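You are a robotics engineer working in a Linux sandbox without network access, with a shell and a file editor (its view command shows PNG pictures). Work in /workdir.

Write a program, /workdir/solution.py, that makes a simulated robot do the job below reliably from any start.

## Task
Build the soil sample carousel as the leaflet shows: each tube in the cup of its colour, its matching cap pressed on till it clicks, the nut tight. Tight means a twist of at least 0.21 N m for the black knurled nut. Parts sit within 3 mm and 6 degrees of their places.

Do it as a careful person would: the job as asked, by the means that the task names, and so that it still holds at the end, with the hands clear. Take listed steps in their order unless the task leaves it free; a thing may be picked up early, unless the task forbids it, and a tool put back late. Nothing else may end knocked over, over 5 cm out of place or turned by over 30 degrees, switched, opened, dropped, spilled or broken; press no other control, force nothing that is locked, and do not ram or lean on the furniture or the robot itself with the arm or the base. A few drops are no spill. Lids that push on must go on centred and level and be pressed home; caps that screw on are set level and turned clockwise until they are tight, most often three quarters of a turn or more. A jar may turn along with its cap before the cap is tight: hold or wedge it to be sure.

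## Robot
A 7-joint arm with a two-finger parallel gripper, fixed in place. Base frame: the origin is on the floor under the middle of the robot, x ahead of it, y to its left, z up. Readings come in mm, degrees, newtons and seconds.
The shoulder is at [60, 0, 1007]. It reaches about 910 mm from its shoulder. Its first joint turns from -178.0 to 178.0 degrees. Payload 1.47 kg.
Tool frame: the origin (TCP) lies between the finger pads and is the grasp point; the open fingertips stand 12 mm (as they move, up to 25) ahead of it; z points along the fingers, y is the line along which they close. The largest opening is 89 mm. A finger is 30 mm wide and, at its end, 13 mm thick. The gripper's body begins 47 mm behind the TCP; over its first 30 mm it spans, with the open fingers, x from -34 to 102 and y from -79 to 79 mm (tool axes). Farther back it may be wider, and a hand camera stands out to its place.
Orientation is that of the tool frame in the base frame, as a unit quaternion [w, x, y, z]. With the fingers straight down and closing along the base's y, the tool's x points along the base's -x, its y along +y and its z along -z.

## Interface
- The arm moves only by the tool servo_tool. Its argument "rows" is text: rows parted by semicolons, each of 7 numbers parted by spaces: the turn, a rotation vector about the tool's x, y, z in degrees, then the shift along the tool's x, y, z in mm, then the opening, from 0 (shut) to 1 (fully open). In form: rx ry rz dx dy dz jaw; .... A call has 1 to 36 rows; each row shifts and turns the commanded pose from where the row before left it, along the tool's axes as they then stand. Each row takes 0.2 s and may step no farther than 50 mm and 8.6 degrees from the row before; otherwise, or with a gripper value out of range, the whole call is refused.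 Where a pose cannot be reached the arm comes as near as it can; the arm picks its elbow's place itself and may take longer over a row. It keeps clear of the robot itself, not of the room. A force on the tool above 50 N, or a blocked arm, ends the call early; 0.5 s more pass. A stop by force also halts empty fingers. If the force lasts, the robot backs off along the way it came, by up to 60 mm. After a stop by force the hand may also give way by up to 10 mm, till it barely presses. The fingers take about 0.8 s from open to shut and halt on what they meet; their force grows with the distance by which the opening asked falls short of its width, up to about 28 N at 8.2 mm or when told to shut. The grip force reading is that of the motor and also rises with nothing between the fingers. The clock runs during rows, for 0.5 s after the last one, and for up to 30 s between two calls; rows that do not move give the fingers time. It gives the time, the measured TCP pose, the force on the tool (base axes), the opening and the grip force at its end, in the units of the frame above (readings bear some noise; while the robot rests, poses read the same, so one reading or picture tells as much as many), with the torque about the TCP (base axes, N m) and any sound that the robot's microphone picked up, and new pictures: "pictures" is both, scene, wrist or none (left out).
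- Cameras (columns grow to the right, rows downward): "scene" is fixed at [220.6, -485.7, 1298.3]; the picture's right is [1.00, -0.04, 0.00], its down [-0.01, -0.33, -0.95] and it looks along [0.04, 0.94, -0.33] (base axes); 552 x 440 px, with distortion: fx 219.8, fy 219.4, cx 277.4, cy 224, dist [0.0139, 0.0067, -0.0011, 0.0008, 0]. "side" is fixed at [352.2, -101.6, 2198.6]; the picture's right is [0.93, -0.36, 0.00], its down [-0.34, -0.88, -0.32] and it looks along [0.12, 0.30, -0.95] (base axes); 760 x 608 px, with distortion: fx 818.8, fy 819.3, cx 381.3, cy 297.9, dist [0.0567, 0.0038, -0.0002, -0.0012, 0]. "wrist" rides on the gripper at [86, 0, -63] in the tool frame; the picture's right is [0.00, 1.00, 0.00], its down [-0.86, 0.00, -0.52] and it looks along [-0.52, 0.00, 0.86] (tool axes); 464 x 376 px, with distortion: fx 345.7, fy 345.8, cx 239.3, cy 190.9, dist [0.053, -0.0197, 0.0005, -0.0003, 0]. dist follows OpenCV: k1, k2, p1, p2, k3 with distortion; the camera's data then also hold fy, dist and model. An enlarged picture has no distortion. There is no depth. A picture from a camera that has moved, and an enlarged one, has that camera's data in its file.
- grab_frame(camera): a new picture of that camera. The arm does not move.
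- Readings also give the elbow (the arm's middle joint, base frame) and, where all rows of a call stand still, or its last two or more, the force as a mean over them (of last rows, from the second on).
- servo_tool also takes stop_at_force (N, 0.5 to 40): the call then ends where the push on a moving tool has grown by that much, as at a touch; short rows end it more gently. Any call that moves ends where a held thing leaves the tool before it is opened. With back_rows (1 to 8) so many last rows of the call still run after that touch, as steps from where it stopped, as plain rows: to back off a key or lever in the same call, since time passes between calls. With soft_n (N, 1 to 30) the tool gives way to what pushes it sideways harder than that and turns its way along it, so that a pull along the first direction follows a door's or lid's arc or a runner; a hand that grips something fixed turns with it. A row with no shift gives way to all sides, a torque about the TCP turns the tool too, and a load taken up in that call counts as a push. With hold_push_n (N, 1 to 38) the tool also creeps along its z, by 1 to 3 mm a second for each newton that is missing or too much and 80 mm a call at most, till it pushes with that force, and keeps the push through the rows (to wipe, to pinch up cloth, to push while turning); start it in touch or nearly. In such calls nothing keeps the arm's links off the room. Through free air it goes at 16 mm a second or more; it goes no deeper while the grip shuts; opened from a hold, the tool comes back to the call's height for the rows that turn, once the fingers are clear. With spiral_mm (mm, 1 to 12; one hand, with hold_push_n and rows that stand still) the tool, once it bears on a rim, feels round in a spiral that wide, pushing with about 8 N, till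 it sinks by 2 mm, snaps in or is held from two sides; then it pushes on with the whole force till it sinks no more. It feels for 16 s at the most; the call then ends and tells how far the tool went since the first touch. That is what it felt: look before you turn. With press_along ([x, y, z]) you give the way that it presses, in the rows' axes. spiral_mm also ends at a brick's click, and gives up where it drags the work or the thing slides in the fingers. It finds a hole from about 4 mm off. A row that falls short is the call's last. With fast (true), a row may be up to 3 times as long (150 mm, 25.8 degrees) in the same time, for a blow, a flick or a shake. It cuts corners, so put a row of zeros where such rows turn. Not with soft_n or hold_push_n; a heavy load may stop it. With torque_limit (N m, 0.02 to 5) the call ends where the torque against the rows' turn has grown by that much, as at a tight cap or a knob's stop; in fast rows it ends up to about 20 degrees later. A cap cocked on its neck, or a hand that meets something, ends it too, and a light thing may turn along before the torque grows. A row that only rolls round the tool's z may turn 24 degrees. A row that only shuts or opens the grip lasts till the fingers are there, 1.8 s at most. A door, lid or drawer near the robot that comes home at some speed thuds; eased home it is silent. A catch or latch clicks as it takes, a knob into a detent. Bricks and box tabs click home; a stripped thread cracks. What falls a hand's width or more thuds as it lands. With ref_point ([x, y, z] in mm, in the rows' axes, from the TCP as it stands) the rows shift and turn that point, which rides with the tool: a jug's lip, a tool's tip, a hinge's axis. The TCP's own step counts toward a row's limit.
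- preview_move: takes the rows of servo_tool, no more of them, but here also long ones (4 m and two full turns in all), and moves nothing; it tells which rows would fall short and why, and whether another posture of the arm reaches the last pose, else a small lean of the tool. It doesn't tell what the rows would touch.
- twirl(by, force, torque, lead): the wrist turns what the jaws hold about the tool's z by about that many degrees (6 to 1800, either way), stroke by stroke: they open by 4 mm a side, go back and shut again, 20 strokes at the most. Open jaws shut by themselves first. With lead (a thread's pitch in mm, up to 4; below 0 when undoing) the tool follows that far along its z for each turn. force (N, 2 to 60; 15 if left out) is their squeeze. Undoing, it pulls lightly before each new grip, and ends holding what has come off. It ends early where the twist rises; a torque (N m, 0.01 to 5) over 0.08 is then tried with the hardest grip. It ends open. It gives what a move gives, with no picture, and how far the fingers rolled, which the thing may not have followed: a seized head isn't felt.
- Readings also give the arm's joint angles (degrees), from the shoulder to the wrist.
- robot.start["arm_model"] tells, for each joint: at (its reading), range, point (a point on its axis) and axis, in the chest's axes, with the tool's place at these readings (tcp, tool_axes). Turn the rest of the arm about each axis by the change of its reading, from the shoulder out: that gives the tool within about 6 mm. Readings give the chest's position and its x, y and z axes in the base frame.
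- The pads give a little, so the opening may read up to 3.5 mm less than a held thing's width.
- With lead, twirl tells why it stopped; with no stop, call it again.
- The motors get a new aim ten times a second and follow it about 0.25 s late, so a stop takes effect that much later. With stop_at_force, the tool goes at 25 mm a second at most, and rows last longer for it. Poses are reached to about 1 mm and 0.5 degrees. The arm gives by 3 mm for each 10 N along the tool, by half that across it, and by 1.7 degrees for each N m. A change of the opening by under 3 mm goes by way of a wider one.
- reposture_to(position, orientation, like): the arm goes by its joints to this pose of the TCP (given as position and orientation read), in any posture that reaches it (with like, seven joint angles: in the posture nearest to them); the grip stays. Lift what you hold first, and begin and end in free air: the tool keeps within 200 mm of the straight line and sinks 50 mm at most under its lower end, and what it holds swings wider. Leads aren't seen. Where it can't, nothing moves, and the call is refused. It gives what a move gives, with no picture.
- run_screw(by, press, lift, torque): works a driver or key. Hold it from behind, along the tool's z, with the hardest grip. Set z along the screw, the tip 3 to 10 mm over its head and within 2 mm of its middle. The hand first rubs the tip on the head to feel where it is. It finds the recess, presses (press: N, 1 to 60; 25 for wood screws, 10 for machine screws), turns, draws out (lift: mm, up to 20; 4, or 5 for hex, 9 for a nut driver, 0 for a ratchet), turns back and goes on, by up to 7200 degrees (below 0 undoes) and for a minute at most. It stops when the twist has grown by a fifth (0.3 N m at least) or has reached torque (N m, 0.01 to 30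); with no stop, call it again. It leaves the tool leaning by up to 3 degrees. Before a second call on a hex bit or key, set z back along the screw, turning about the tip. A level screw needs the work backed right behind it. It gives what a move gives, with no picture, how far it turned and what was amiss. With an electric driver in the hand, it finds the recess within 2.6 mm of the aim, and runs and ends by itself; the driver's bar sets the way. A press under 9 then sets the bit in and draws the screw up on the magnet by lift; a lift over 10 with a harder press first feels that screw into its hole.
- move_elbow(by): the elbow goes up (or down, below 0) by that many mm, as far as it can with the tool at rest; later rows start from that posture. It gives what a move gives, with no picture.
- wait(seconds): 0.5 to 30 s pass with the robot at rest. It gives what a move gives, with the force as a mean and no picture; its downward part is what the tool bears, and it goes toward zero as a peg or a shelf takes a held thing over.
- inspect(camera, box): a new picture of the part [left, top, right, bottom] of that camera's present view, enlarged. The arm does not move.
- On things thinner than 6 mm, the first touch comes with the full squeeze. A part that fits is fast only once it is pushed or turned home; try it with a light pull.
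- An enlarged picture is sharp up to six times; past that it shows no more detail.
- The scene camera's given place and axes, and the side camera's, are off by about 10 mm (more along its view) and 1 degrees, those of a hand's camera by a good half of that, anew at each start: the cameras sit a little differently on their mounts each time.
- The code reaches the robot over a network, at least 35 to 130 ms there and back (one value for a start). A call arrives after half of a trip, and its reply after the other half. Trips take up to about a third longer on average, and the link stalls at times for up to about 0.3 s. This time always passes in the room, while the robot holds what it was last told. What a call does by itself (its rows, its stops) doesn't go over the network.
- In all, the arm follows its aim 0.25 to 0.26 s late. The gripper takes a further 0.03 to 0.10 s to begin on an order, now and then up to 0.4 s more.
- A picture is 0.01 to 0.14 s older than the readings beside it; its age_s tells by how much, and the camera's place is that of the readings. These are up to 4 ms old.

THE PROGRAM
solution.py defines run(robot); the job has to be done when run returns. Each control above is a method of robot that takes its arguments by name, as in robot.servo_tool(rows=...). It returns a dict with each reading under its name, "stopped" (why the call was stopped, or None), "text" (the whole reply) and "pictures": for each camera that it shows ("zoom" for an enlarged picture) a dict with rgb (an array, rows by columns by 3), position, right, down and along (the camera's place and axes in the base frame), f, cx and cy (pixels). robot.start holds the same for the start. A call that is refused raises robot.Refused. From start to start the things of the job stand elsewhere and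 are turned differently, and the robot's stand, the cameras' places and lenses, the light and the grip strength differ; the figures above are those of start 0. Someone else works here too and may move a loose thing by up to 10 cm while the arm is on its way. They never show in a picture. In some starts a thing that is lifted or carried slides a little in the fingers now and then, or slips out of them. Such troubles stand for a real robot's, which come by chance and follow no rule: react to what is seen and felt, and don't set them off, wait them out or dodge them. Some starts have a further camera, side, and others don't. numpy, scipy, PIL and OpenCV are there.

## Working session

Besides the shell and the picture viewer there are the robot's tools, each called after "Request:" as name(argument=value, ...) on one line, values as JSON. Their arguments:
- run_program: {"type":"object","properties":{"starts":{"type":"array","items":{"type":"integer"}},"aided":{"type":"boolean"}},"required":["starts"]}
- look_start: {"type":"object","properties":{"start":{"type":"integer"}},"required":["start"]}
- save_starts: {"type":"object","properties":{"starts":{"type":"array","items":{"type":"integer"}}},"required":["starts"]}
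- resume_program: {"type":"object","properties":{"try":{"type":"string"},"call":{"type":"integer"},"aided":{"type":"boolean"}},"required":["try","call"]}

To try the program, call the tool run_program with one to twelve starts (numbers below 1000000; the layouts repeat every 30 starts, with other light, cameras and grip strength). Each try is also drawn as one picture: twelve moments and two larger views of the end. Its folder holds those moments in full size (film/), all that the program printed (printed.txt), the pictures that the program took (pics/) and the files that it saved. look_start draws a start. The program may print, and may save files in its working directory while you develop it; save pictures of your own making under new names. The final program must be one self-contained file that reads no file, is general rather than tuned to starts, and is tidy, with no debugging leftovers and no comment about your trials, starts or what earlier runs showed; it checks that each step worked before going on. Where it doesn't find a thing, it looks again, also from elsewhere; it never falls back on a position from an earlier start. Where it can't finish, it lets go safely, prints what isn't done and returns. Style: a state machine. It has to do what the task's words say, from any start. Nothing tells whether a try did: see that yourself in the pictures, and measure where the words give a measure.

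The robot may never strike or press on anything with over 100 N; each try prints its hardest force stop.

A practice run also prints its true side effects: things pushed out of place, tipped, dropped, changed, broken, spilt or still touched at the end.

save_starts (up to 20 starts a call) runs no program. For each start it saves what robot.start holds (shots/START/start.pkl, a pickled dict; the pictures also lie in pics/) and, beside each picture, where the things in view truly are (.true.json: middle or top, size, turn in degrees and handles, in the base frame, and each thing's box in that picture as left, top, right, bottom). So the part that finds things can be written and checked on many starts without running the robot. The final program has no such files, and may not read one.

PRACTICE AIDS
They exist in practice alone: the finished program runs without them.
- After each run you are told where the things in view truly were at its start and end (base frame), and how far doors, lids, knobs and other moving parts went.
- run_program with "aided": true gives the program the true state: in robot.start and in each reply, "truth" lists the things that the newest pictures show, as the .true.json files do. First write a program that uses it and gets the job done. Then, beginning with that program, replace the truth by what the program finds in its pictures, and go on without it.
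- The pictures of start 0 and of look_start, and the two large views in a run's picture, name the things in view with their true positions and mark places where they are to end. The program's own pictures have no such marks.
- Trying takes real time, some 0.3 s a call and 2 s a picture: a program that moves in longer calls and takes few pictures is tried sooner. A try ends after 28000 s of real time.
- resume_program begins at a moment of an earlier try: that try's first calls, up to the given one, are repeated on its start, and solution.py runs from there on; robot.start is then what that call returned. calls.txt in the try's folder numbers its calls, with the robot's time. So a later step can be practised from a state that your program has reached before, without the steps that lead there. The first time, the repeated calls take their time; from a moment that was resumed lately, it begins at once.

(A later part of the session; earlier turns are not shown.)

```bash
cd /workdir && cat dev/g_job.py
```

```text
# ---------------------------------------------------------------------------------------------
# The job
# ---------------------------------------------------------------------------------------------

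NUT_TWIST = 0.27        # N m, a safe way above the 0.21 that is asked for
THREAD_PITCH = 1.25
THREAD_LENGTH = 8.0
MOST_SETBACKS = 40
MOST_TRIPS = 15         # to one part
MOST_SWEEPS = 6         # without a part being fitted

# Arcs of views: azimuths, the camera's distance and height from the shoulder, heading, tilt.
SWEEPS = [[(range(-65, 100, 20), 500, 180, 100, -5), (range(100, -51, -25), 600, 275, 180, -50)],
          [(range(125, -50, -20), 540, 180, 265, -5), (range(-75, 130, 25), 400, 190, 180, -31)]]

# Views of the base: heading against its azimuth, tilt, and the TCP's height over the spindle.
CALIBRATION = [(45, 0, 60), (70, 20, 90), (110, -30, 80), (135, 0, 60), (180, -38, 90), (180, 15, 150),
               (225, 0, 60), (250, -30, 130), (290, 20, 90), (315, 0, 60)]


class State(Enum):
    SURVEY = auto()
    CALIBRATE = auto()
    TAKE_STOCK = auto()
    CHOOSE = auto()
    SEARCH = auto()
    APPROACH = auto()
    GRASP = auto()
    SET_DOWN = auto()
    CARRY = auto()
    ALIGN = auto()
    INSERT = auto()
    TIGHTEN = auto()
    RELEASE = auto()
    CHECK = auto()
    RECOVER = auto()
    FINISH = auto()
    ABANDON = auto()
    END = auto()


class Job:
    """Each state is the method of its name, and gives the next state."""

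    def __init__(self, robot):
        self.robot, self.arm = robot, Arm(robot)
        self.camera = Camera(robot.start["pictures"]["wrist"], self.arm.measured)
        self.scene = Scene(self.arm.shoulder)
        self.planner = Planner(self.arm, self.scene)
        self.sweeps, self.views, self.depths = 0, [], []
        self.calibrated, self.setbacks = False, 0
        self.part = self.errand = self.berth = None
        self.holding = False

    def run(self):
        state = State.SURVEY
        while state is not State.END:
            try:
                state = getattr(self, state.name.lower())()
            except (Trouble, self.robot.Refused) as trouble:
                print(f"{state.name.lower()}: {trouble}")
                state = State.RECOVER
            except GiveUp as reason:
                print(f"giving up: {reason}")
                state = State.ABANDON

    # -- helpers ----------------------------------------------------------------------------

    def look(self):
        self.arm.settle()
        picture = self.robot.inspect(camera="wrist", box=self.camera.box)["pictures"]["zoom"]
        return View(picture, self.camera, self.arm.measured, self.arm.opening)

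    def cloud(self):
        return np.vstack([apply(view.pose, points) for view, points in self.depths])

    def gripping(self):
        return self.arm.jaw == 0 and -5 < self.arm.opening - self.part.shape.grip_width < 3

    def loosen(self):
        self.arm.set_opening(self.part.shape.grip_width + GRIP_PLAY)
        self.holding = False

    def ensure(self, arrived=True):
        """After a move: the load has to be there still, and the hand where it was sent."""
        if self.holding and not self.gripping():
            self.holding = False
            self.part.lose(self.arm.measured[:3, 3])
            raise Trouble(f"the {self.part.name} slipped out of the fingers")
        if not arrived:
            raise Trouble(f"a move ended early ({self.arm.reply['stopped']})")

    def travel(self, goal):
        arm, load = self.arm, (self.part, self.errand.hold) if self.holding else ()
        up, across, down = self.planner.route(goal, arm.opening, *load)
        for leg in (up, across, down):
            if norm(np.ptp([*map(tool_frame, leg), arm.aim], axis=0).ravel()) > 0.01:
                arrived = arm.glide(leg, gently=self.holding) if leg is across else arm.follow(leg)
                if not arrived and "force" in (arm.reply["stopped"] or ""):
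                    self.planner.headroom = 44.0
                self.ensure(arrived)

    def rise(self, height):
        """Goes straight up, as far towards a height as the arm reaches."""
        goals = [raised(self.arm.hand, by) for by in np.linspace(max(height - self.arm.hand[2], 0), 0, 8)]
        self.arm.line(next((goal for goal in goals if self.arm.ease(goal) > -4), goals[-1]))
        self.ensure(not self.arm.reply["stopped"])

    def get_clear(self):
        near = norm(self.arm.hand[:2] - self.scene.spindle) < 70
        self.rise(self.scene.table + (SPINDLE_TIP + 100 if near else 170))

    def look_about(self, point, distance, count):
        views = []
        for hand in self.planner.vantages(self.camera, point, distance, count):
            self.travel(hand)
            views.append(self.look())
        return views

    def see_hold(self, view):
        """Learns how the part sits between the fingers; False if it does not show there."""
        self.ensure()
        shape = self.part.shape
        sighting = seen_hold(shape, self.errand.hold, view)
        if sighting.good:
            marked, clearness = turn_to_mark(shape, sighting.pose, [view]) if shape.symmetry > 1 else (None, 0)
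            self.errand.hold = np.linalg.inv(view.tool) @ (marked if clearness > 1.5 else sighting.pose)
        return sighting.good

    def see_fitted(self, part, views, others):
        """Fits a part about its place on the carousel."""
        height = 0.2 if part.fitted else 1.5
        slack = (0.4, 0.4, height, 0, 0, 3) if part.on_spindle else (2, 2, height, 1, 1, 0)
        pose = adjust(part.shape, self.scene.place_of(part), views, slack, others, reaches=(3, 2, 1, 0.7))
        return judge(part.shape, pose, views, others)

    def nearest_berth(self, heading, place=None):
        hands = self.planner.berths(self.part, self.errand.hold, place)
        return hands[abs(wrap(hands[:, 3] - heading)).argmin()]

    def height_left(self):
        """How far the held part is above where it is to be let go."""
        return self.arm.measured[2, 3] - self.berth[2]

    # -- states -----------------------------------------------------------------------------

    def survey(self):
        """Takes pairs of pictures all over the table."""
        if self.sweeps == MOST_SWEEPS:
            raise GiveUp("a part cannot be found or taken")
        arm, arcs = self.arm, SWEEPS[self.sweeps % len(SWEEPS)]
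        hands = [self.camera.hand_at(arm.shoulder + reach * towards(azimuth) + height * UP, azimuth + heading, tilt)
                 for azimuths, reach, height, heading, tilt in arcs for azimuth in azimuths]
        self.sweeps, self.views, self.depths = self.sweeps + 1, [], []
        arm.set_opening(FULL_OPENING)
        if self.calibrated:
            azimuth = bearing(arm.hand[:3] - arm.shoulder)
            self.travel(np.r_[arm.shoulder + 450 * towards(azimuth) + 120 * UP, azimuth + 180, 0])
        for hand in hands:
            with suppress(self.robot.Refused):
                self.ensure(arm.swing(hand))
                first = self.look()
                self.ensure(arm.line(np.r_[hand[:3] + 60 * tool_axes(hand)[:, 1], hand[3:]]))
                self.views += [first, self.look()]
                self.depths.append((first, depth_points(*self.views[-2:])))
        if not self.views:
            raise Trouble("no point of view can be reached")
        return State.TAKE_STOCK if self.calibrated else State.CALIBRATE

    def calibrate(self):
        """Finds the base, and looks at it from all sides to learn how the camera sits."""
        scene, mount = self.scene, self.camera.mount
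        scene.find_base(self.views[::2], self.cloud())
        if scene.base.pose is None:
            return State.SURVEY
        scene.map_clutter(self.cloud(), self.views)
        tip, views = apply(scene.base.pose, SPINDLE_TIP * UP), []
        for heading, tilt, height in CALIBRATION:
            heading += bearing(tip - scene.shoulder)
            hand = self.camera.hand_facing(tip - 70 * UP, (height + 140) / np.cos(np.radians(tilt + 31)), heading, tilt)
            hand = np.r_[tip + height * UP, heading, 0] if tilt == 0 else hand
            if self.planner.is_free(hand):
                self.travel(hand)
                views.append(self.look())
        sighting = scene.calibrate(views + showing(self.views[::2], scene.base.pose[:3, 3]))
        if sighting.edges < 0.65 or sighting.mark < 0.5:
            print("the base does not show clearly")
            self.camera.mount = mount
            self.rise(self.arm.shoulder[2] + 120)
            return State.SURVEY
        scene.learn_ground(self.views)
        self.calibrated = True
        return State.TAKE_STOCK

    def take_stock(self):
        """Finds the loose parts, the clutter and the bare table in the survey."""
        scene = self.scene
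        scene.review(self.views)
        for part in sorted(scene.loose, key=lambda part: (part.kind == "tube", -part.shape.radius)):
            if part.pose is None:
                scene.find(part, self.views)
                part.searches += 1
        scene.map_clutter(self.cloud(), self.views)
        scene.map_table(self.views)
        return State.CHOOSE

    def choose(self):
        """Has lost parts sought, those that are not yet needed only twice; then plans an errand."""
        loose = self.scene.loose
        if not loose:
            return State.FINISH
        for self.part in loose:
            if self.part.pose is None and self.part.searches == 0:
                return State.SEARCH
        if any(part.pose is None and (part.searches < 2 or part is loose[0]) for part in loose):
            return State.SURVEY
        self.part = loose[0]
        place = self.scene.place_of(self.part)
        if self.part.kind not in ("cap", "nut") and seated(self.part.shape, self.part.pose, place):
            self.part.fitted = True
            return State.CHOOSE
        self.errand = self.planner.next_errand()
        if self.errand is None:
            print(f"there is no way to go on with the {self.part.name}")
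            for part in loose:
                part.pose = None
            return State.SURVEY
        self.part = self.errand.part
        self.part.trips += 1
        if self.part.trips > MOST_TRIPS:
            raise GiveUp(f"the {self.part.name} has been tried too often")
        return State.APPROACH

    def search(self):
        """Looks about where a part was last, and sees whether its neighbours are still there."""
        scene, part = self.scene, self.part
        self.arm.set_opening(FULL_OPENING)
        near = norm(part.last_seen[:2] - scene.spindle) < 100
        views = self.look_about(np.r_[part.last_seen[:2], scene.table + (70 if near else 20)], 340, 3 + near)
        part.searches = 1
        scene.review(views)
        for lost in scene.loose:
            if lost.pose is None:
                scene.find(lost, views)
        return State.CHOOSE

    def approach(self):
        """Hovers over the part and sees whether it and its neighbours are still there."""
        errand, part = self.errand, self.part
        part.failed_grasps.append(errand.pick)
        self.arm.set_opening(errand.opening)
        self.travel(errand.hover)
        view, before = self.look(), part.pose
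        sighting = self.scene.sight(part, before, [view])
        turned = abs(wrap(yaw_of(before) - yaw_of(sighting.pose))) * (part.shape.symmetry > 0)
        changed = (turned > 6 or norm(sighting.pose[:3, 3] - before[:3, 3]) > 4
                   or sighting.pose[:3, 2] @ before[:3, 2] < 0.997)
        if not sighting.good or (changed and sighting.edges < 0.8):
            part.lose()
            part.mirages += 1
            raise Trouble(f"the {part.name} is not where it was")
        part.failed_grasps.pop()
        part.pose, part.mirages = sighting.pose, 0
        self.scene.review([view])
        if changed or any(other.pose is None and other.searches == 0 for other in self.scene.loose):
            return State.CHOOSE
        errand.pick[:3] += part.shape.middle(part.pose) - part.shape.middle(before)
        return State.GRASP

    def grasp(self):
        """Feels its way down to the part, grips it and lifts it."""
        arm, errand, part = self.arm, self.errand, self.part
        self.ensure(arm.line(errand.hover))
        arm.feel(errand.pick, 4)
        reached = norm(arm.measured[:3, 3] - errand.pick[:3]) < 2.8
        if reached:
            arm.set_opening(0)
        if not self.gripping():
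            part.failed_grasps.append(errand.pick)
            part.lose()
            arm.set_opening(errand.opening)
            arm.line(errand.hover)
            raise Trouble(f"the fingers did not {'close on' if reached else 'get down to'} the {part.name}")
        errand.hold = centred(np.linalg.inv(arm.measured) @ part.pose)
        self.holding = True
        if part.kind in ("cap", "nut") and errand.fitting and self.scene.over_place(part):
            self.berth = self.nearest_berth(errand.pick[3], frame(
                np.r_[part.pose[:2, 3], self.scene.place_of(part)[2, 3]]))
            return State.INSERT
        self.ensure(arm.line(errand.hover if errand.axial else raised(errand.pick, LIFT), step=15))
        return State.CARRY if errand.fitting else State.SET_DOWN

    def set_down(self):
        """Puts the part on a free spot of the table."""
        arm, errand, part = self.arm, self.errand, self.part
        errand.fitting = False
        if errand.spot is None and not self.planner.find_spot(errand):
            raise GiveUp(f"there is no free spot for the {part.name}")
        spot, errand.spot = errand.spot, None
        part.shunned.append((spot, 50))
        self.travel(raised(self.planner.setting_down(errand, spot, [errand.heading])[0], LIFT))
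        seen = self.see_hold(self.look())
        hand = self.planner.setting_down(errand, spot, [errand.heading])[0]
        hand[4] = np.clip(hand[4], max(arm.hand[4] - 15, -74), arm.hand[4] + 15)
        hand = self.planner.grounded(hand, part, errand.hold)
        self.ensure(arm.line(raised(hand, LIFT)))
        arm.feel(raised(hand, -4), 3)
        self.ensure()
        early = arm.measured[2, 3] - hand[2]
        if early > (25 if part.failures % 2 or not seen else 5):
            raise Trouble("the spot is not free")
        part.shunned.pop()
        pose = tool_frame(hand) @ errand.hold
        part.pose = levelled(pose)
        self.loosen()
        if not seen or early > 5 or pose[:3, 2] @ part.pose[:3, 2] < 0.99:
            part.lose()
        self.rise(hand[2] + HOVER)
        return State.CHOOSE

    def carry(self):
        """Brings the part over its place."""
        self.berth = self.planner.berth(self.part, self.errand.hold)
        self.travel(raised(self.berth, self.part.entry))
        return State.ALIGN

    def align(self):
        """Sees how the part sits in the fingers and where its place truly is, and lines them up."""
        scene, part, view = self.scene, self.part, self.look()
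        if not self.see_hold(view):
            raise Trouble(f"the {part.name} does not show well between the fingers")
        place = scene.place_of(part)
        if not part.on_spindle:
            socket = scene.socket(part)
            sighting = self.see_fitted(socket, [view], [*scene.others(part, socket),
                                                        (part.shape, view.tool @ self.errand.hold)])
            if sighting.good and seated(socket.shape, sighting.pose, scene.place_of(socket)):
                socket.pose = sighting.pose
            mouth = socket.shape.height * UP if part.kind == "cap" else np.r_[part.seat[:2, 3], 0]
            place[:2, 3] = apply(socket.pose, mouth)[:2]
        planned, self.berth = self.berth, self.nearest_berth(self.berth[3], place)
        if abs(self.berth[4] - planned[4]) > 12 or abs(wrap(self.berth[3] - planned[3])) > 25:
            print(f"the {part.name} has turned in the fingers")
            self.get_clear()
            return State.SET_DOWN
        self.ensure(self.arm.line(raised(self.berth, self.part.entry - (30 if part.kind == "cap" else 8))))
        return State.INSERT

    def insert(self):
        """Lowers the part into its place, feeling for the way in if it catches."""
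        arm, part = self.arm, self.part
        if part.kind == "nut":
            self.berth = raised(self.berth, THREAD_LENGTH)
        lowest = self.scene.table + SPINDLE_TIP - PALM + 4
        bears = not part.on_spindle or self.berth[2] > lowest
        if not bears:
            self.berth[2] = lowest
        arm.heard = ""

        def down():
            self.ensure()
            return self.height_left() < 2.5

        arm.feel(raised(self.berth, -3 * bears), 4)
        if not down():
            arm.press(10 if part.kind == "cap" else 7, spiral_mm=3)
        if not down() and part.shape.symmetry:
            arm.press(6, turns=[1] * 6 + [-1] * 12 + [1] * 6)
        if not down() and "snap" not in arm.heard:
            raise Trouble(f"the {part.name} stops {self.height_left():.0f} mm short of its place")
        if part.kind == "cap":
            arm.feel(raised(arm.hand, -20), 6 if "snap" in arm.heard else 14)
            if "snap" not in arm.heard and self.height_left() < -12:
                self.scene.socket(part).lose()
                self.errand.fitting = False
                raise Trouble(f"there is no tube under the {part.name}")
        if not part.on_spindle:
            home = self.nearest_berth(self.berth[3])
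            self.ensure(arm.line(np.r_[home[:2], arm.measured[2, 3] + 0.3, arm.hand[3:]]))
        return State.TIGHTEN if part.kind == "nut" else State.RELEASE

    def tighten(self):
        """Runs the nut down, watching it sink, and then measures the twist that it bears."""
        arm, nut, scene = self.arm, self.part, self.scene
        place, hold = scene.place_of(nut), best_hold(nut.shape, 0, [0])
        height, heading = THREAD_LENGTH, self.berth[3]
        nut.lose(place[:3, 3])
        for turn_of_hand in range(6):
            self.loosen()
            view = self.look()
            pose = adjust(nut.shape, frame(height * UP) @ place, [view], (0.3, 0.3, 4, 0, 0, 0), scene.others())
            before, height = height, pose[2, 3] - place[2, 3]
            if not judge(nut.shape, pose, [view], scene.others()).good:
                raise Trouble("the nut is not on the spindle")
            if turn_of_hand and height > max(before - 0.7, 2):
                raise Trouble("the nut does not run down")
            self.ensure(arm.line(hands_for(hold, place[:3, 3] + max(height, 1.5) * UP, [heading])[0]))
            resists = arm.twirl(by=1080, force=15, torque=NUT_TWIST, lead=THREAD_PITCH)
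            if resists and self.twist_borne() > 0.9 * NUT_TWIST:
                return State.RELEASE
        raise Trouble("the nut does not get tight")

    def twist_borne(self):
        """Turns on by single degrees with the hardest grip, till the twist is reached."""
        arm, twists = self.arm, [0.0, 0.0]
        arm.set_opening(0)
        while self.gripping() and len(twists) < 18 and min(twists[-2:]) < NUT_TWIST:
            arm.run_rows([[0, 0, 1.0, 0, 0, 0]])
            twists.append(arm.reply["wrist_torque"][2])
        arm.aim = arm.measured
        return np.sort(twists)[-2:].mean()

    def release(self):
        self.loosen()
        self.part.lose(self.scene.place_of(self.part)[:3, 3])
        self.rise(self.scene.table + SPINDLE_TIP + 50)
        return State.CHECK

    def check(self):
        """Sees whether the part sits in its place, and the earlier ones still do."""
        scene, part = self.scene, self.part
        place, others = scene.place_of(part), scene.others(part)
        self.arm.set_opening(FULL_OPENING)
        views = [self.look()]
        for again in (True, False):
            sighting = self.see_fitted(part, views, others)
            if sighting.good and seated(part.shape, sighting.pose, place):
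                part.pose, part.fitted = sighting.pose, True
                self.sweeps %= len(SWEEPS)
                scene.review(views)
                return State.CHOOSE
            if again:
                views += self.look_about(part.shape.middle(place), 230, 2)
        raise Trouble(f"the {part.name} does not sit in its place")

    def recover(self):
        """Gets clear; a part that is still held is tried again, or set down for a new grip."""
        self.setbacks += 1
        if self.setbacks > MOST_SETBACKS:
            raise GiveUp("too much has gone wrong")
        if self.part is None:
            self.rise(self.arm.shoulder[2] + 120)
            return State.SURVEY
        self.part.failures += 1
        if not self.holding and self.arm.opening < self.part.shape.grip_width + 5:
            self.loosen()
        self.get_clear()
        if not self.holding:
            return State.CHOOSE
        return State.CARRY if self.errand.fitting and self.part.failures % 2 else State.SET_DOWN

    def finish(self):
        self.rise(self.scene.table + 350)
        print("The carousel is built.")
        return State.END

    def abandon(self):
        """Puts down what is held, gets clear and tells what is left to do."""
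        for step in (self.get_clear, self.set_down, self.let_go):
            with suppress(Trouble, GiveUp, self.robot.Refused):
                if self.holding:
                    step()
        if self.calibrated:
            with suppress(Trouble, self.robot.Refused):
                self.rise(self.scene.table + 350)
        print("Not done:", ", ".join(part.name for part in self.scene.loose))
        return State.END

    def let_go(self):
        """Lowers the held part onto whatever is below it."""
        self.arm.feel(raised(self.arm.hand, self.scene.table - self.arm.hand[2]), 3)
        self.loosen()


def run(robot):
    Job(robot).run()
```

```bash
cd /workdir && cat dev/a_geom.py dev/b_arm.py dev/c_shapes.py
```

```text
"""Builds the soil sample carousel: a state machine over sight, planning and guarded moves.

Lengths are in mm, angles in degrees, forces in N, all in the base frame unless said otherwise.
A hand pose is (x, y, z, heading, tilt): the fingers close along a level line, the hand camera
looks towards the heading, and a positive tilt points the fingers towards the heading too.
"""
from contextlib import suppress
from dataclasses import dataclass, field
from enum import Enum, auto
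from functools import cached_property
from itertools import chain, product

import cv2
import numpy as np
from scipy.ndimage import gaussian_filter1d, label, maximum_filter
from scipy.sparse.csgraph import connected_components
from scipy.spatial import cKDTree
from scipy.spatial.transform import Rotation

UP = np.array([0.0, 0.0, 1.0])


class Trouble(Exception):
    """A step did not work out; it may be tried again."""


class GiveUp(Exception):
    """The job cannot be finished."""


# ---------------------------------------------------------------------------------------------
# Geometry
# ---------------------------------------------------------------------------------------------

def norm(v):
    return np.sqrt(dot(v, v))


def unit(v):
    return v / np.maximum(norm(v), 1e-9)[..., None]


def dot(a, b):
    return np.einsum("...i,...i->...", a, b)


def square_to(axis, v):
    """The part of a vector that is square to a unit axis."""
    return v - axis * dot(axis, v)[..., None]


def wrap(angle):
    return (angle + 180.0) % 360.0 - 180.0


def bearing(v):
    return np.degrees(np.arctan2(v[..., 1], v[..., 0]))


def towards(angle):
    """The level unit vector of a bearing."""
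    a = np.radians(angle)
    return np.stack([np.cos(a), np.sin(a), np.zeros_like(a)], -1)


def turn(vector):
    return Rotation.from_rotvec(vector, degrees=True).as_matrix()


def frame(position=(0, 0, 0), rotation=np.eye(3)):
    """A 4 x 4 pose."""
    pose = np.eye(4)
    pose[:3, :3], pose[:3, 3] = rotation, position
    return pose


def upright(position, yaw=0.0):
    return frame(position, turn(UP * yaw))


def apply(pose, points):
    return points @ pose[:3, :3].T + pose[:3, 3]


def yaw_of(pose):
    return float(bearing(pose[:3, 0]))


def lean_of(pose):
    """The angle between a part's axis and the vertical."""
    return float(np.degrees(np.arccos(np.clip(pose[2, 2], -1, 1))))


def tool_axes(hand):
    """Rotation matrices of hand poses."""
    hand = np.asarray(hand, float)
    ahead, tilt = towards(hand[..., 3]), np.radians(hand[..., 4])[..., None]
    x = -ahead * np.cos(tilt) - UP * np.sin(tilt)
    z = ahead * np.sin(tilt) - UP * np.cos(tilt)
    return np.stack([x, np.cross(z, x), z], -1)


def tool_frame(hand):
    return frame(hand[:3], tool_axes(hand))


def hand_of(pose):
    """The hand pose nearest to a tool frame."""
    heading = bearing(pose[:3, 1]) - 90.0
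    tilt = np.degrees(np.arctan2(pose[:3, 2] @ towards(heading), -pose[2, 2]))
    return np.array([*pose[:3, 3], heading, tilt])


def levelled(pose):
    """A pose with its axis set exactly upright, level or upside down, whichever is nearest."""
    axis = pose[:3, 2]
    exact = UP * np.sign(axis[2]) if abs(axis[2]) > 0.7 else unit(axis * [1, 1, 0])
    return frame(pose[:3, 3], Rotation.align_vectors([exact], [axis])[0].as_matrix() @ pose[:3, :3])


def raised(hand, by):
    return np.asarray(hand, float) + np.array([0, 0, by, 0, 0.0])


def between(start, goal, step, angle=7.5):
    """Hand poses along the straight way, the start left out."""
    change = goal - start
    count = int(max(norm(change[:3]) / step, norm(change[3:]) / angle)) + 1
    return start + change * np.linspace(0, 1, count + 1)[1:, None]


# ---------------------------------------------------------------------------------------------
# The arm
# ---------------------------------------------------------------------------------------------

FULL_OPENING = 89.0
UPPER_ARM = (293.0, 52.5)       # along the link, and across it
FOREARM = (342.5, 77.5)
WRIST = (247.0, 76.0)
HOP_ANGLES, HOP_LENGTH = np.array([30, 30, 30, 30, 30, 30, 70.0]), 170.0


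def fingertip(opening):
    """How far the fingertips stand ahead of the TCP."""
    return float(np.interp(opening, [0, 26, 45, 65, 89], [24.4, 25.2, 23.6, 20.1, 12.0]))


def posture(hands, shoulder):
    """Joint angles with the elbow on top, the reach to spare, the wrist and the forearm's axis."""
    hands = np.asarray(hands, float)
    axes = tool_axes(hands)
    z = axes[..., 2]
    knuckle = hands[..., :3] - WRIST[0] * z - shoulder
    upper, fore = np.hypot(*UPPER_ARM), np.hypot(*FOREARM)
    forearm = unit(knuckle * [1, 1, 0])
    for _ in range(8):
        across = unit(square_to(z, forearm))
        wrist = knuckle - WRIST[1] * across
        span = np.clip(norm(wrist), 60.0, upper + fore - 1e-6)
        slope = np.arctan2(norm(wrist[..., :2]), wrist[..., 2])
        lower = (slope + np.arccos((fore ** 2 + span ** 2 - upper ** 2) / (2 * fore * span))
                 + np.arctan2(FOREARM[1], FOREARM[0]))
        forearm = towards(bearing(wrist)) * np.sin(lower)[..., None] + UP * np.cos(lower)[..., None]
    higher = (slope - np.arccos((upper ** 2 + span ** 2 - fore ** 2) / (2 * upper * span))
              - np.arctan2(UPPER_ARM[1], UPPER_ARM[0]))

    def twist(a, b, axis):
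        return np.arctan2(dot(np.cross(a, b), axis), dot(a, b))

    joints = np.stack([np.radians(bearing(wrist)), higher, 0 * higher, lower - higher,
                       twist(towards(bearing(wrist) + 90), np.cross(across, z), forearm),
                       np.arctan2(dot(forearm, across), dot(forearm, z)),
                       twist(across, axes[..., 0], z)], -1)
    return np.degrees(joints), upper + fore - norm(wrist), wrist + shoulder, forearm


class Arm:
    """Moves the hand, and keeps track of its commanded pose and of what was heard."""

    def __init__(self, robot):
        self.robot, self.reply, self.heard = robot, robot.start, ""
        self.shoulder = (np.array(robot.start["chest position"])
                         + np.array(robot.start["arm_model"]["point"][1]))
        self.aim = self.measured
        self.jaw = min(self.opening / FULL_OPENING, 1.0)

    @property
    def measured(self):
        w, x, y, z = self.reply["orientation"]
        return frame(self.reply["position"], Rotation.from_quat([x, y, z, w]).as_matrix())

    @property
    def hand(self):
        return hand_of(self.aim)

    @property
    def opening(self):
        return self.reply["opening"]

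    @property
    def joints(self):
        return np.array(self.reply["joint angles"])

    def ease(self, hands):
        """How well hand poses lie within reach and joint ranges; below zero they do not."""
        joints, spare, wrist, _ = posture(hands, self.shoulder)
        return np.minimum.reduce([spare - 5, 167 - abs(joints[..., 6]), 140 - abs(joints[..., 4]),
                                  joints[..., 5] - 15, 160 - joints[..., 3],
                                  norm((wrist - self.shoulder)[..., :2]) - 170])

    def call(self, control, **arguments):
        self.reply = getattr(self.robot, control)(**arguments)
        self.heard += str(self.reply.get("heard") or "")
        return self.reply

    def settle(self):
        self.call("wait", seconds=0.5)

    def run_rows(self, rows, **guards):
        """Runs rows of turn and shift with the grip as it is; False if they ended early."""
        text = ";".join(" ".join("%.4f" % value for value in (*row, self.jaw)) for row in rows)
        reply = self.call("servo_tool", rows=text, **guards)
        return not reply["stopped"] and "out of reach" not in reply["text"]

    def follow(self, hands, **guards):
        """Goes through closely spaced hand poses; False if the move ended early."""
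        for first in range(0, len(hands), 36):
            poses = [self.aim, *map(tool_frame, hands[first:first + 36])]
            steps = [np.linalg.inv(before) @ after for before, after in zip(poses, poses[1:])]
            rows = [[*Rotation.from_matrix(step[:3, :3]).as_rotvec(degrees=True), *step[:3, 3]]
                    for step in steps]
            arrived = self.run_rows(rows, **guards)
            self.aim = poses[-1] if arrived else self.measured
            if not arrived:
                if "on the row's line" in self.reply["text"]:
                    way = unit(poses[-1][:3, 3] - poses[0][:3, 3])
                    self.aim = frame(poses[0][:3, 3] + way * dot(way, self.aim[:3, 3] - poses[0][:3, 3]),
                                     poses[-1][:3, :3])
                return False
        return True

    def line(self, goal, step=30.0, **guards):
        """Goes straight to a hand pose, turning the short way; False if it ended early."""
        start, goal = self.hand, np.array(goal, float)
        goal[3] = start[3] + wrap(goal[3] - start[3])
        return self.follow(between(start, goal, step), **guards)

    def feel(self, goal, force):
        """Goes gently towards a hand pose; True if it met nothing on the way."""
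        return self.line(goal, 4.0, stop_at_force=force)

    def press(self, force, turns=(0, 0, 0), **spiral):
        """Pushes down, turning about the vertical or feeling round in a spiral."""
        down = -self.aim[2, :3]
        self.run_rows([[*(angle * down), 0, 0, 0] for angle in turns], hold_push_n=force,
                      press_along=[float(v) for v in down], **spiral)
        self.aim = self.measured

    def swing(self, hand):
        """Goes by the joints to a pose in free air, with the elbow on top; False if it ended early."""
        x, y, z, w = Rotation.from_matrix(tool_axes(hand)).as_quat()
        stopped = self.call("reposture_to", position=[float(v) for v in hand[:3]],
                            orientation=[float(v) for v in (w, x, y, z)],
                            like=[float(v) for v in posture(hand, self.shoulder)[0]])["stopped"]
        self.aim = self.measured if stopped else tool_frame(hand)
        return not stopped

    def glide(self, hands, gently=False):
        """Goes along poses in free air by the joints, in hops so short that it stays near them.

        Gently, it goes through every pose, and only the last step of each hop is by the joints.
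        """
        postures, joints, first = posture(hands, self.shoulder)[0], self.joints, 0
        for index, hand in enumerate(hands):
            if (index + 1 < len(hands) and (abs(postures[index + 1] - joints) < HOP_ANGLES).all()
                    and (gently or norm(hands[index + 1, :3] - self.hand[:3]) < HOP_LENGTH)):
                continue
            if gently and not self.follow(hands[first:index]) and self.reply["stopped"]:
                return False
            try:
                arrived = self.swing(hand)
            except self.robot.Refused:
                arrived = self.line(hand)
            if not arrived:
                return False
            joints, first = postures[index], index + 1
        return True

    def twirl(self, **arguments):
        """Turns what is between the fingers and unwinds the wrist; True if the twist ended it."""
        wrist = self.joints[6]
        stopped = self.call("twirl", **arguments)["stopped"]
        self.run_rows([[0, 0, (wrist - self.joints[6]) / 16, 0, 0, 0]] * 16)
        self.aim = self.measured
        return bool(stopped)

    def set_opening(self, width):
        self.jaw = float(np.clip(width / FULL_OPENING, 0, 1))
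        self.run_rows([[0] * 6])


# ---------------------------------------------------------------------------------------------
# What the kit looks like. A part's z runs up its axis from its foot, its x points at its mark.
# ---------------------------------------------------------------------------------------------

SEATS = {"yellow": -18.0, "green": 54.0, "blue": 126.0, "purple": 198.0, "red": 270.0}
SEAT_RADIUS = 46.0
SPINDLE_TIP = 183.1
BASE_PLATE = 6.0
STANDING, LYING, INVERTED = 0.0, 90.0, 180.0

# Against the table's colour: hue, its spread, and the least saturation that counts in full.
HUES = {"red": (0, 13, 0.2), "orange": (24, 9, 0.5), "brass": (38, 9, 0.3), "yellow": (47, 9, 0.2),
        "green": (137, 30, 0.15), "blue": (223, 14, 0.22), "purple": (272, 22, 0.15),
        "grey": (227, 28, 0.08)}
COLOURS = [*HUES, "black"]
SHOWS, LACKS, BESIDE = 1, 0, -1     # a colour at a point; beside the outline it lacks, seen from either end


def around(radius, z, count, centre=(0, 0)):
    """Points of a level circle, and their outward directions."""
    outward = towards(np.arange(count) * 360.0 / count)
    return outward * radius + [*centre, z], outward


def seat_centre(colour):
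    return SEAT_RADIUS * towards(SEATS[colour])[:2]


@dataclass
class Shape:
    """The bodies, edges and colours of a thing, and where it is gripped."""

    radius: float
    height: float
    colour: str = None
    grip_width: float = 0.0
    grip_depth: float = 0.0
    flange: float = 0.0
    symmetry: int = 0               # like sectors, told apart by the mark; 0 for a round thing
    postures: tuple = (STANDING,)
    mark: np.ndarray = None         # points on the mark
    mark_sign: float = -1.0         # whether the mark is darker or lighter than its ground
    bodies: np.ndarray = field(default_factory=lambda: np.zeros((0, 6)))    # x y inner outer z z
    edges: np.ndarray = field(default_factory=lambda: np.zeros((0, 7)))     # point, tangent, flank
    dabs: np.ndarray = field(default_factory=lambda: np.zeros((0, 8)))      # point, normal, colour, shows
    hull: np.ndarray = field(default_factory=lambda: np.zeros((0, 3)))

    def middle(self, poses):
        return poses[..., :3, 3] + poses[..., :3, 2] * self.height / 2

    def lowest(self, pose):
        """The height of the lowest point."""
        return pose[2, 3] + (self.hull @ pose[2, :3]).min()

    def distances(self, pose, points):
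        """How far points are from the cylinder that holds the shape."""
        x, y, z = ((points - self.middle(pose)) @ pose[:3, :3]).T
        return np.maximum(np.hypot(x, y) - self.radius, abs(z) - self.height / 2)

    def add_edges(self, points, tangents, flank=0.0):
        rows = np.c_[points, np.broadcast_to(tangents, points.shape), np.full(len(points), flank)]
        self.edges = np.vstack([self.edges, rows])

    def circle(self, radius, z, centre=(0, 0)):
        points, outward = around(radius, z, int(np.clip(2.5 * radius, 16, 72)), centre)
        self.add_edges(points, np.cross(UP, outward))

    def line(self, start, end, flank=0.0):
        start, end = np.array(start, float), np.array(end, float)
        count = int(np.clip(norm(end - start) / 2.5, 2, 24))
        self.add_edges(start + np.outer((np.arange(count) + 0.5) / count, end - start),
                       unit(end - start), flank)

    def flanks(self, radius, bottom, top):
        """The outline of a cylinder's side, which moves with the eye."""
        for side in (radius, -radius):
            self.line((0, 0, bottom + 1), (0, 0, top - 1), side)

    def body(self, inner, outer, bottom, top, centre=(0, 0)):
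        self.bodies = np.vstack([self.bodies, [*centre, inner, outer, bottom, top]])
        for z in np.linspace(bottom, top, int((top - bottom) / 8) + 2):
            self.hull = np.vstack([self.hull, around(outer, z, int(outer) + 2, centre)[0]])

    def paint(self, points, normals, colour=None, shows=SHOWS):
        """Where a colour must show, or must not."""
        rows = np.c_[points, unit(np.broadcast_to(normals, points.shape) * 1.0),
                     np.tile([COLOURS.index(colour or self.colour), shows], (len(points), 1))]
        self.dabs = np.vstack([self.dabs, rows])

    def paint_puck(self, inner, bottom):
        """Paints a squat round part all over, and the ground about it in any other colour."""
        face = max(inner + 3, self.radius - 5)
        self.paint(around(face, self.height, 8)[0], UP)
        self.paint(around(face, bottom, 8)[0], -UP)
        self.paint(*around(self.radius, (bottom + self.height) / 2, 8))
        for z, way in ((bottom - 2, -1), (self.height + 2, 1)):
            points, outward = around(self.radius + 4, z, 10)
            self.paint(points, 0.4 * UP - outward * way, shows=BESIDE)

    def hub(self):
        """The hub of a plate or of the star, with its mark."""
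        self.body(6.45, 12, 0, self.height)
        self.circle(12, self.height)
        self.circle(6.3, self.height)
        self.flanks(12, self.flange + 1, self.height)
        self.mark = np.array([[x, 0, self.height] for x in (7.5, 8.5, 9.5)])


def base_shape():
    shape = Shape(99, SPINDLE_TIP, symmetry=4)
    for side in (0, 90, 180, 270):
        out, along = towards(side), towards(side + 90)
        shape.line(69.6 * out - 68 * along + 5.9 * UP, 69.6 * out + 68 * along + 5.9 * UP)
        shape.line(28.5 * out - 23 * along + 48.5 * UP, 28.5 * out + 23 * along + 48.5 * UP)
        shape.body(0, 8, 6, 48.7, 21 * (out + along)[:2])
    shape.hull = np.vstack([shape.hull, shape.edges[:, :3]])
    shape.body(0, 28.3, 6, 48.7)
    shape.body(0, 6, 48.7, 164.5)
    shape.body(0, 3, 164.5, SPINDLE_TIP)
    shape.circle(19.3, 51.4)
    shape.circle(3, SPINDLE_TIP)
    shape.flanks(4, 167, SPINDLE_TIP - 1)
    shape.mark = np.array([[x, 0, 51.4] for x in (9.0, 11.0, 13.0, 15.0, 17.0)])
    return shape


def collar_shape():
    shape = Shape(14, 9, "brass", 28, 6.5, postures=(STANDING, LYING))
    shape.body(6.5, 14, 0, 9)
    for z, rim in ((0, 0.7), (9, 8.3)):
        shape.circle(14, rim)
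        shape.circle(6.8, z)
    shape.flanks(14, 0, 9)
    shape.paint_puck(6.5, 0)
    return shape


def cup_plate_shape():
    shape = Shape(64, 44, "purple", 24, 14, flange=11.5, symmetry=1)
    shape.body(0, 64, 0, 4.3)
    shape.circle(64, 4.0)
    shape.hub()
    for colour in SEATS:
        centre = seat_centre(colour)
        shape.body(13.75, 17, 4.3, 10.8, centre)
        shape.circle(16.9, 11.3, centre)
        shape.circle(17, 4.3, centre)
        shape.circle(13.75, 4.8, centre)
        shape.paint(around(15.4, 10.8, 8, centre)[0], UP, colour)
        shape.paint(np.array([[*centre, 4.3]]), UP, colour, shows=LACKS)
    return shape


def guide_plate_shape():
    shape = Shape(65, 42, "grey", 24, 17, flange=5, symmetry=5, mark_sign=1.0)
    shape.body(60, 65, 0, 5)
    shape.body(0, 32, 0, 5)
    shape.circle(65, 5.4)
    shape.circle(65, 0)
    shape.hub()
    for colour, angle in SEATS.items():
        centre = seat_centre(colour)
        shape.body(13.8, 19, 0, 5, centre)
        shape.body(0, 14, 0, 5, 48 * towards(angle + 36)[:2])
        shape.circle(13.75, 5.4, centre)
        shape.circle(13.75, 0.4, centre)
        shape.paint(np.array([r * towards(angle + a) + 5 * UP
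                              for r, a in ((25, 0), (40, 36), (58, 24), (58, 48))]), UP)
        shape.paint(around(6, 2, 3, centre)[0], UP, shows=LACKS)
    shape.paint(around(72, 3, 15)[0], UP, shows=LACKS)
    return shape


def tube_shape(colour):
    shape = Shape(13, 75, colour, 26, 20, postures=(STANDING, LYING, INVERTED))
    shape.body(11.5, 13, 0, 75)
    shape.body(0, 13, 0, 2)
    for z in (12, 36, 48, 64):
        shape.circle(13, z)
    shape.circle(12.7, 75)
    shape.circle(11.4, 75)
    shape.flanks(13, 11, 75)
    for z in (16, 24, 32, 52, 60):
        shape.paint(*around(13, z, 10))
    for z in (6, 41, 44, 70):
        shape.paint(*around(13, z, 10), shows=LACKS)
    return shape


def cap_shape(colour):
    shape = Shape(16, 14.3, colour, 32, 11.3, postures=(STANDING, LYING, INVERTED))
    shape.body(13.2, 15.6, 0, 14.3)
    shape.body(0, 15.4, 8, 14.3)
    shape.circle(15.85, 0)
    shape.circle(15.35, 14.3)
    shape.circle(13.2, 0)
    shape.circle(13.2, 7.7)
    shape.flanks(15.8, 0, 14.3)
    shape.paint_puck(0, 0)
    shape.paint(around(4, 14.3, 4)[0], UP)
    return shape


def star_shape():
    shape = Shape(54, 20, "orange", 24, 13.5, flange=5, symmetry=5)
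    shape.body(0, 20, 0, 5)
    shape.hub()
    for angle in SEATS.values():
        out, along = towards(angle), towards(angle + 90)
        for side in (8 * along, -8 * along):
            shape.line(20 * out + side + 5 * UP, 46 * out + side + 5 * UP)
        outward = towards(angle + np.arange(-75, 76, 25))
        shape.add_edges(46 * out + 8 * outward + 5 * UP, np.cross(UP, outward))
        for radius in (26, 36, 46):
            shape.body(0, 7.8, 0, 5, radius * out[:2])
        shape.paint(np.outer((20, 30, 40, 50), out) + 5 * UP, UP)
        shape.paint(np.array([r * towards(angle + a) + 3 * UP
                              for r, a in ((34, 36), (46, 20), (46, 52), (61, 0))]), UP, shows=LACKS)
    return shape


def nut_shape():
    shape = Shape(16, 20, "black", 32, 12, postures=(STANDING, LYING, INVERTED))
    shape.body(4.3, 15.6, 6.8, 19.6)
    shape.body(4.3, 9, 0, 6.5)
    for radius, z in ((15.5, 19.5), (15.6, 6.8), (4.2, 20), (9, 0), (4.3, 0)):
        shape.circle(radius, z)
    shape.flanks(15.8, 6.5, 20)
    shape.paint_puck(4.3, 6.5)
    shape.paint(*around(9, 2, 8))
    shape.flanks(9, -1, 7)
    return shape


@dataclass(eq=False)
class Thing:
    """A part of the kit, or its base."""

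    name: str
    shape: Shape
    seat: np.ndarray = None         # its place in the frame of the base
    pose: np.ndarray = None         # None while it is lost
    last_seen: np.ndarray = None    # where to look first once it is lost
    handy_at: np.ndarray = None     # a pose at which it can wait for its turn
    fitted: bool = False
    searches: int = 0
    mirages: int = 0                # finds in a row that a closer look did not bear out
    failures: int = 0
    trips: int = 0
    failed_grasps: list = field(default_factory=list)
    shunned: list = field(default_factory=list)     # centres and radii of spots not to be used

    @property
    def kind(self):
        return self.name.split()[-1]

    @property
    def on_spindle(self):
        return not self.seat[:2, 3].any()

    @property
    def entry(self):
        """How far above its place the part is well clear of all that it goes over or into."""
        return {"cap": 50.0, "tube": 66.0}.get(self.kind, SPINDLE_TIP + 15 - self.seat[2, 3])

    def lose(self, point=None):
        self.last_seen = self.shape.middle(self.pose) if point is None else point
        self.pose, self.fitted, self.searches = None, False, 0


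def make_parts():
    """The parts in the order of the leaflet."""
    return [Thing("collar", collar_shape(), upright((0, 0, 51.7))),
            Thing("cup plate", cup_plate_shape(), upright((0, 0, 60.9))),
            Thing("guide plate", guide_plate_shape(), upright((0, 0, 105.0))),
            *(Thing(f"{c} tube", tube_shape(c), upright((*seat_centre(c), 64.9))) for c in SEATS),
            *(Thing(f"{c} cap", cap_shape(c), upright((*seat_centre(c), 132.2))) for c in SEATS),
            Thing("star", star_shape(), upright((0, 0, 147.3))),
            Thing("nut", nut_shape(), upright((0, 0, 167.3)))]
```

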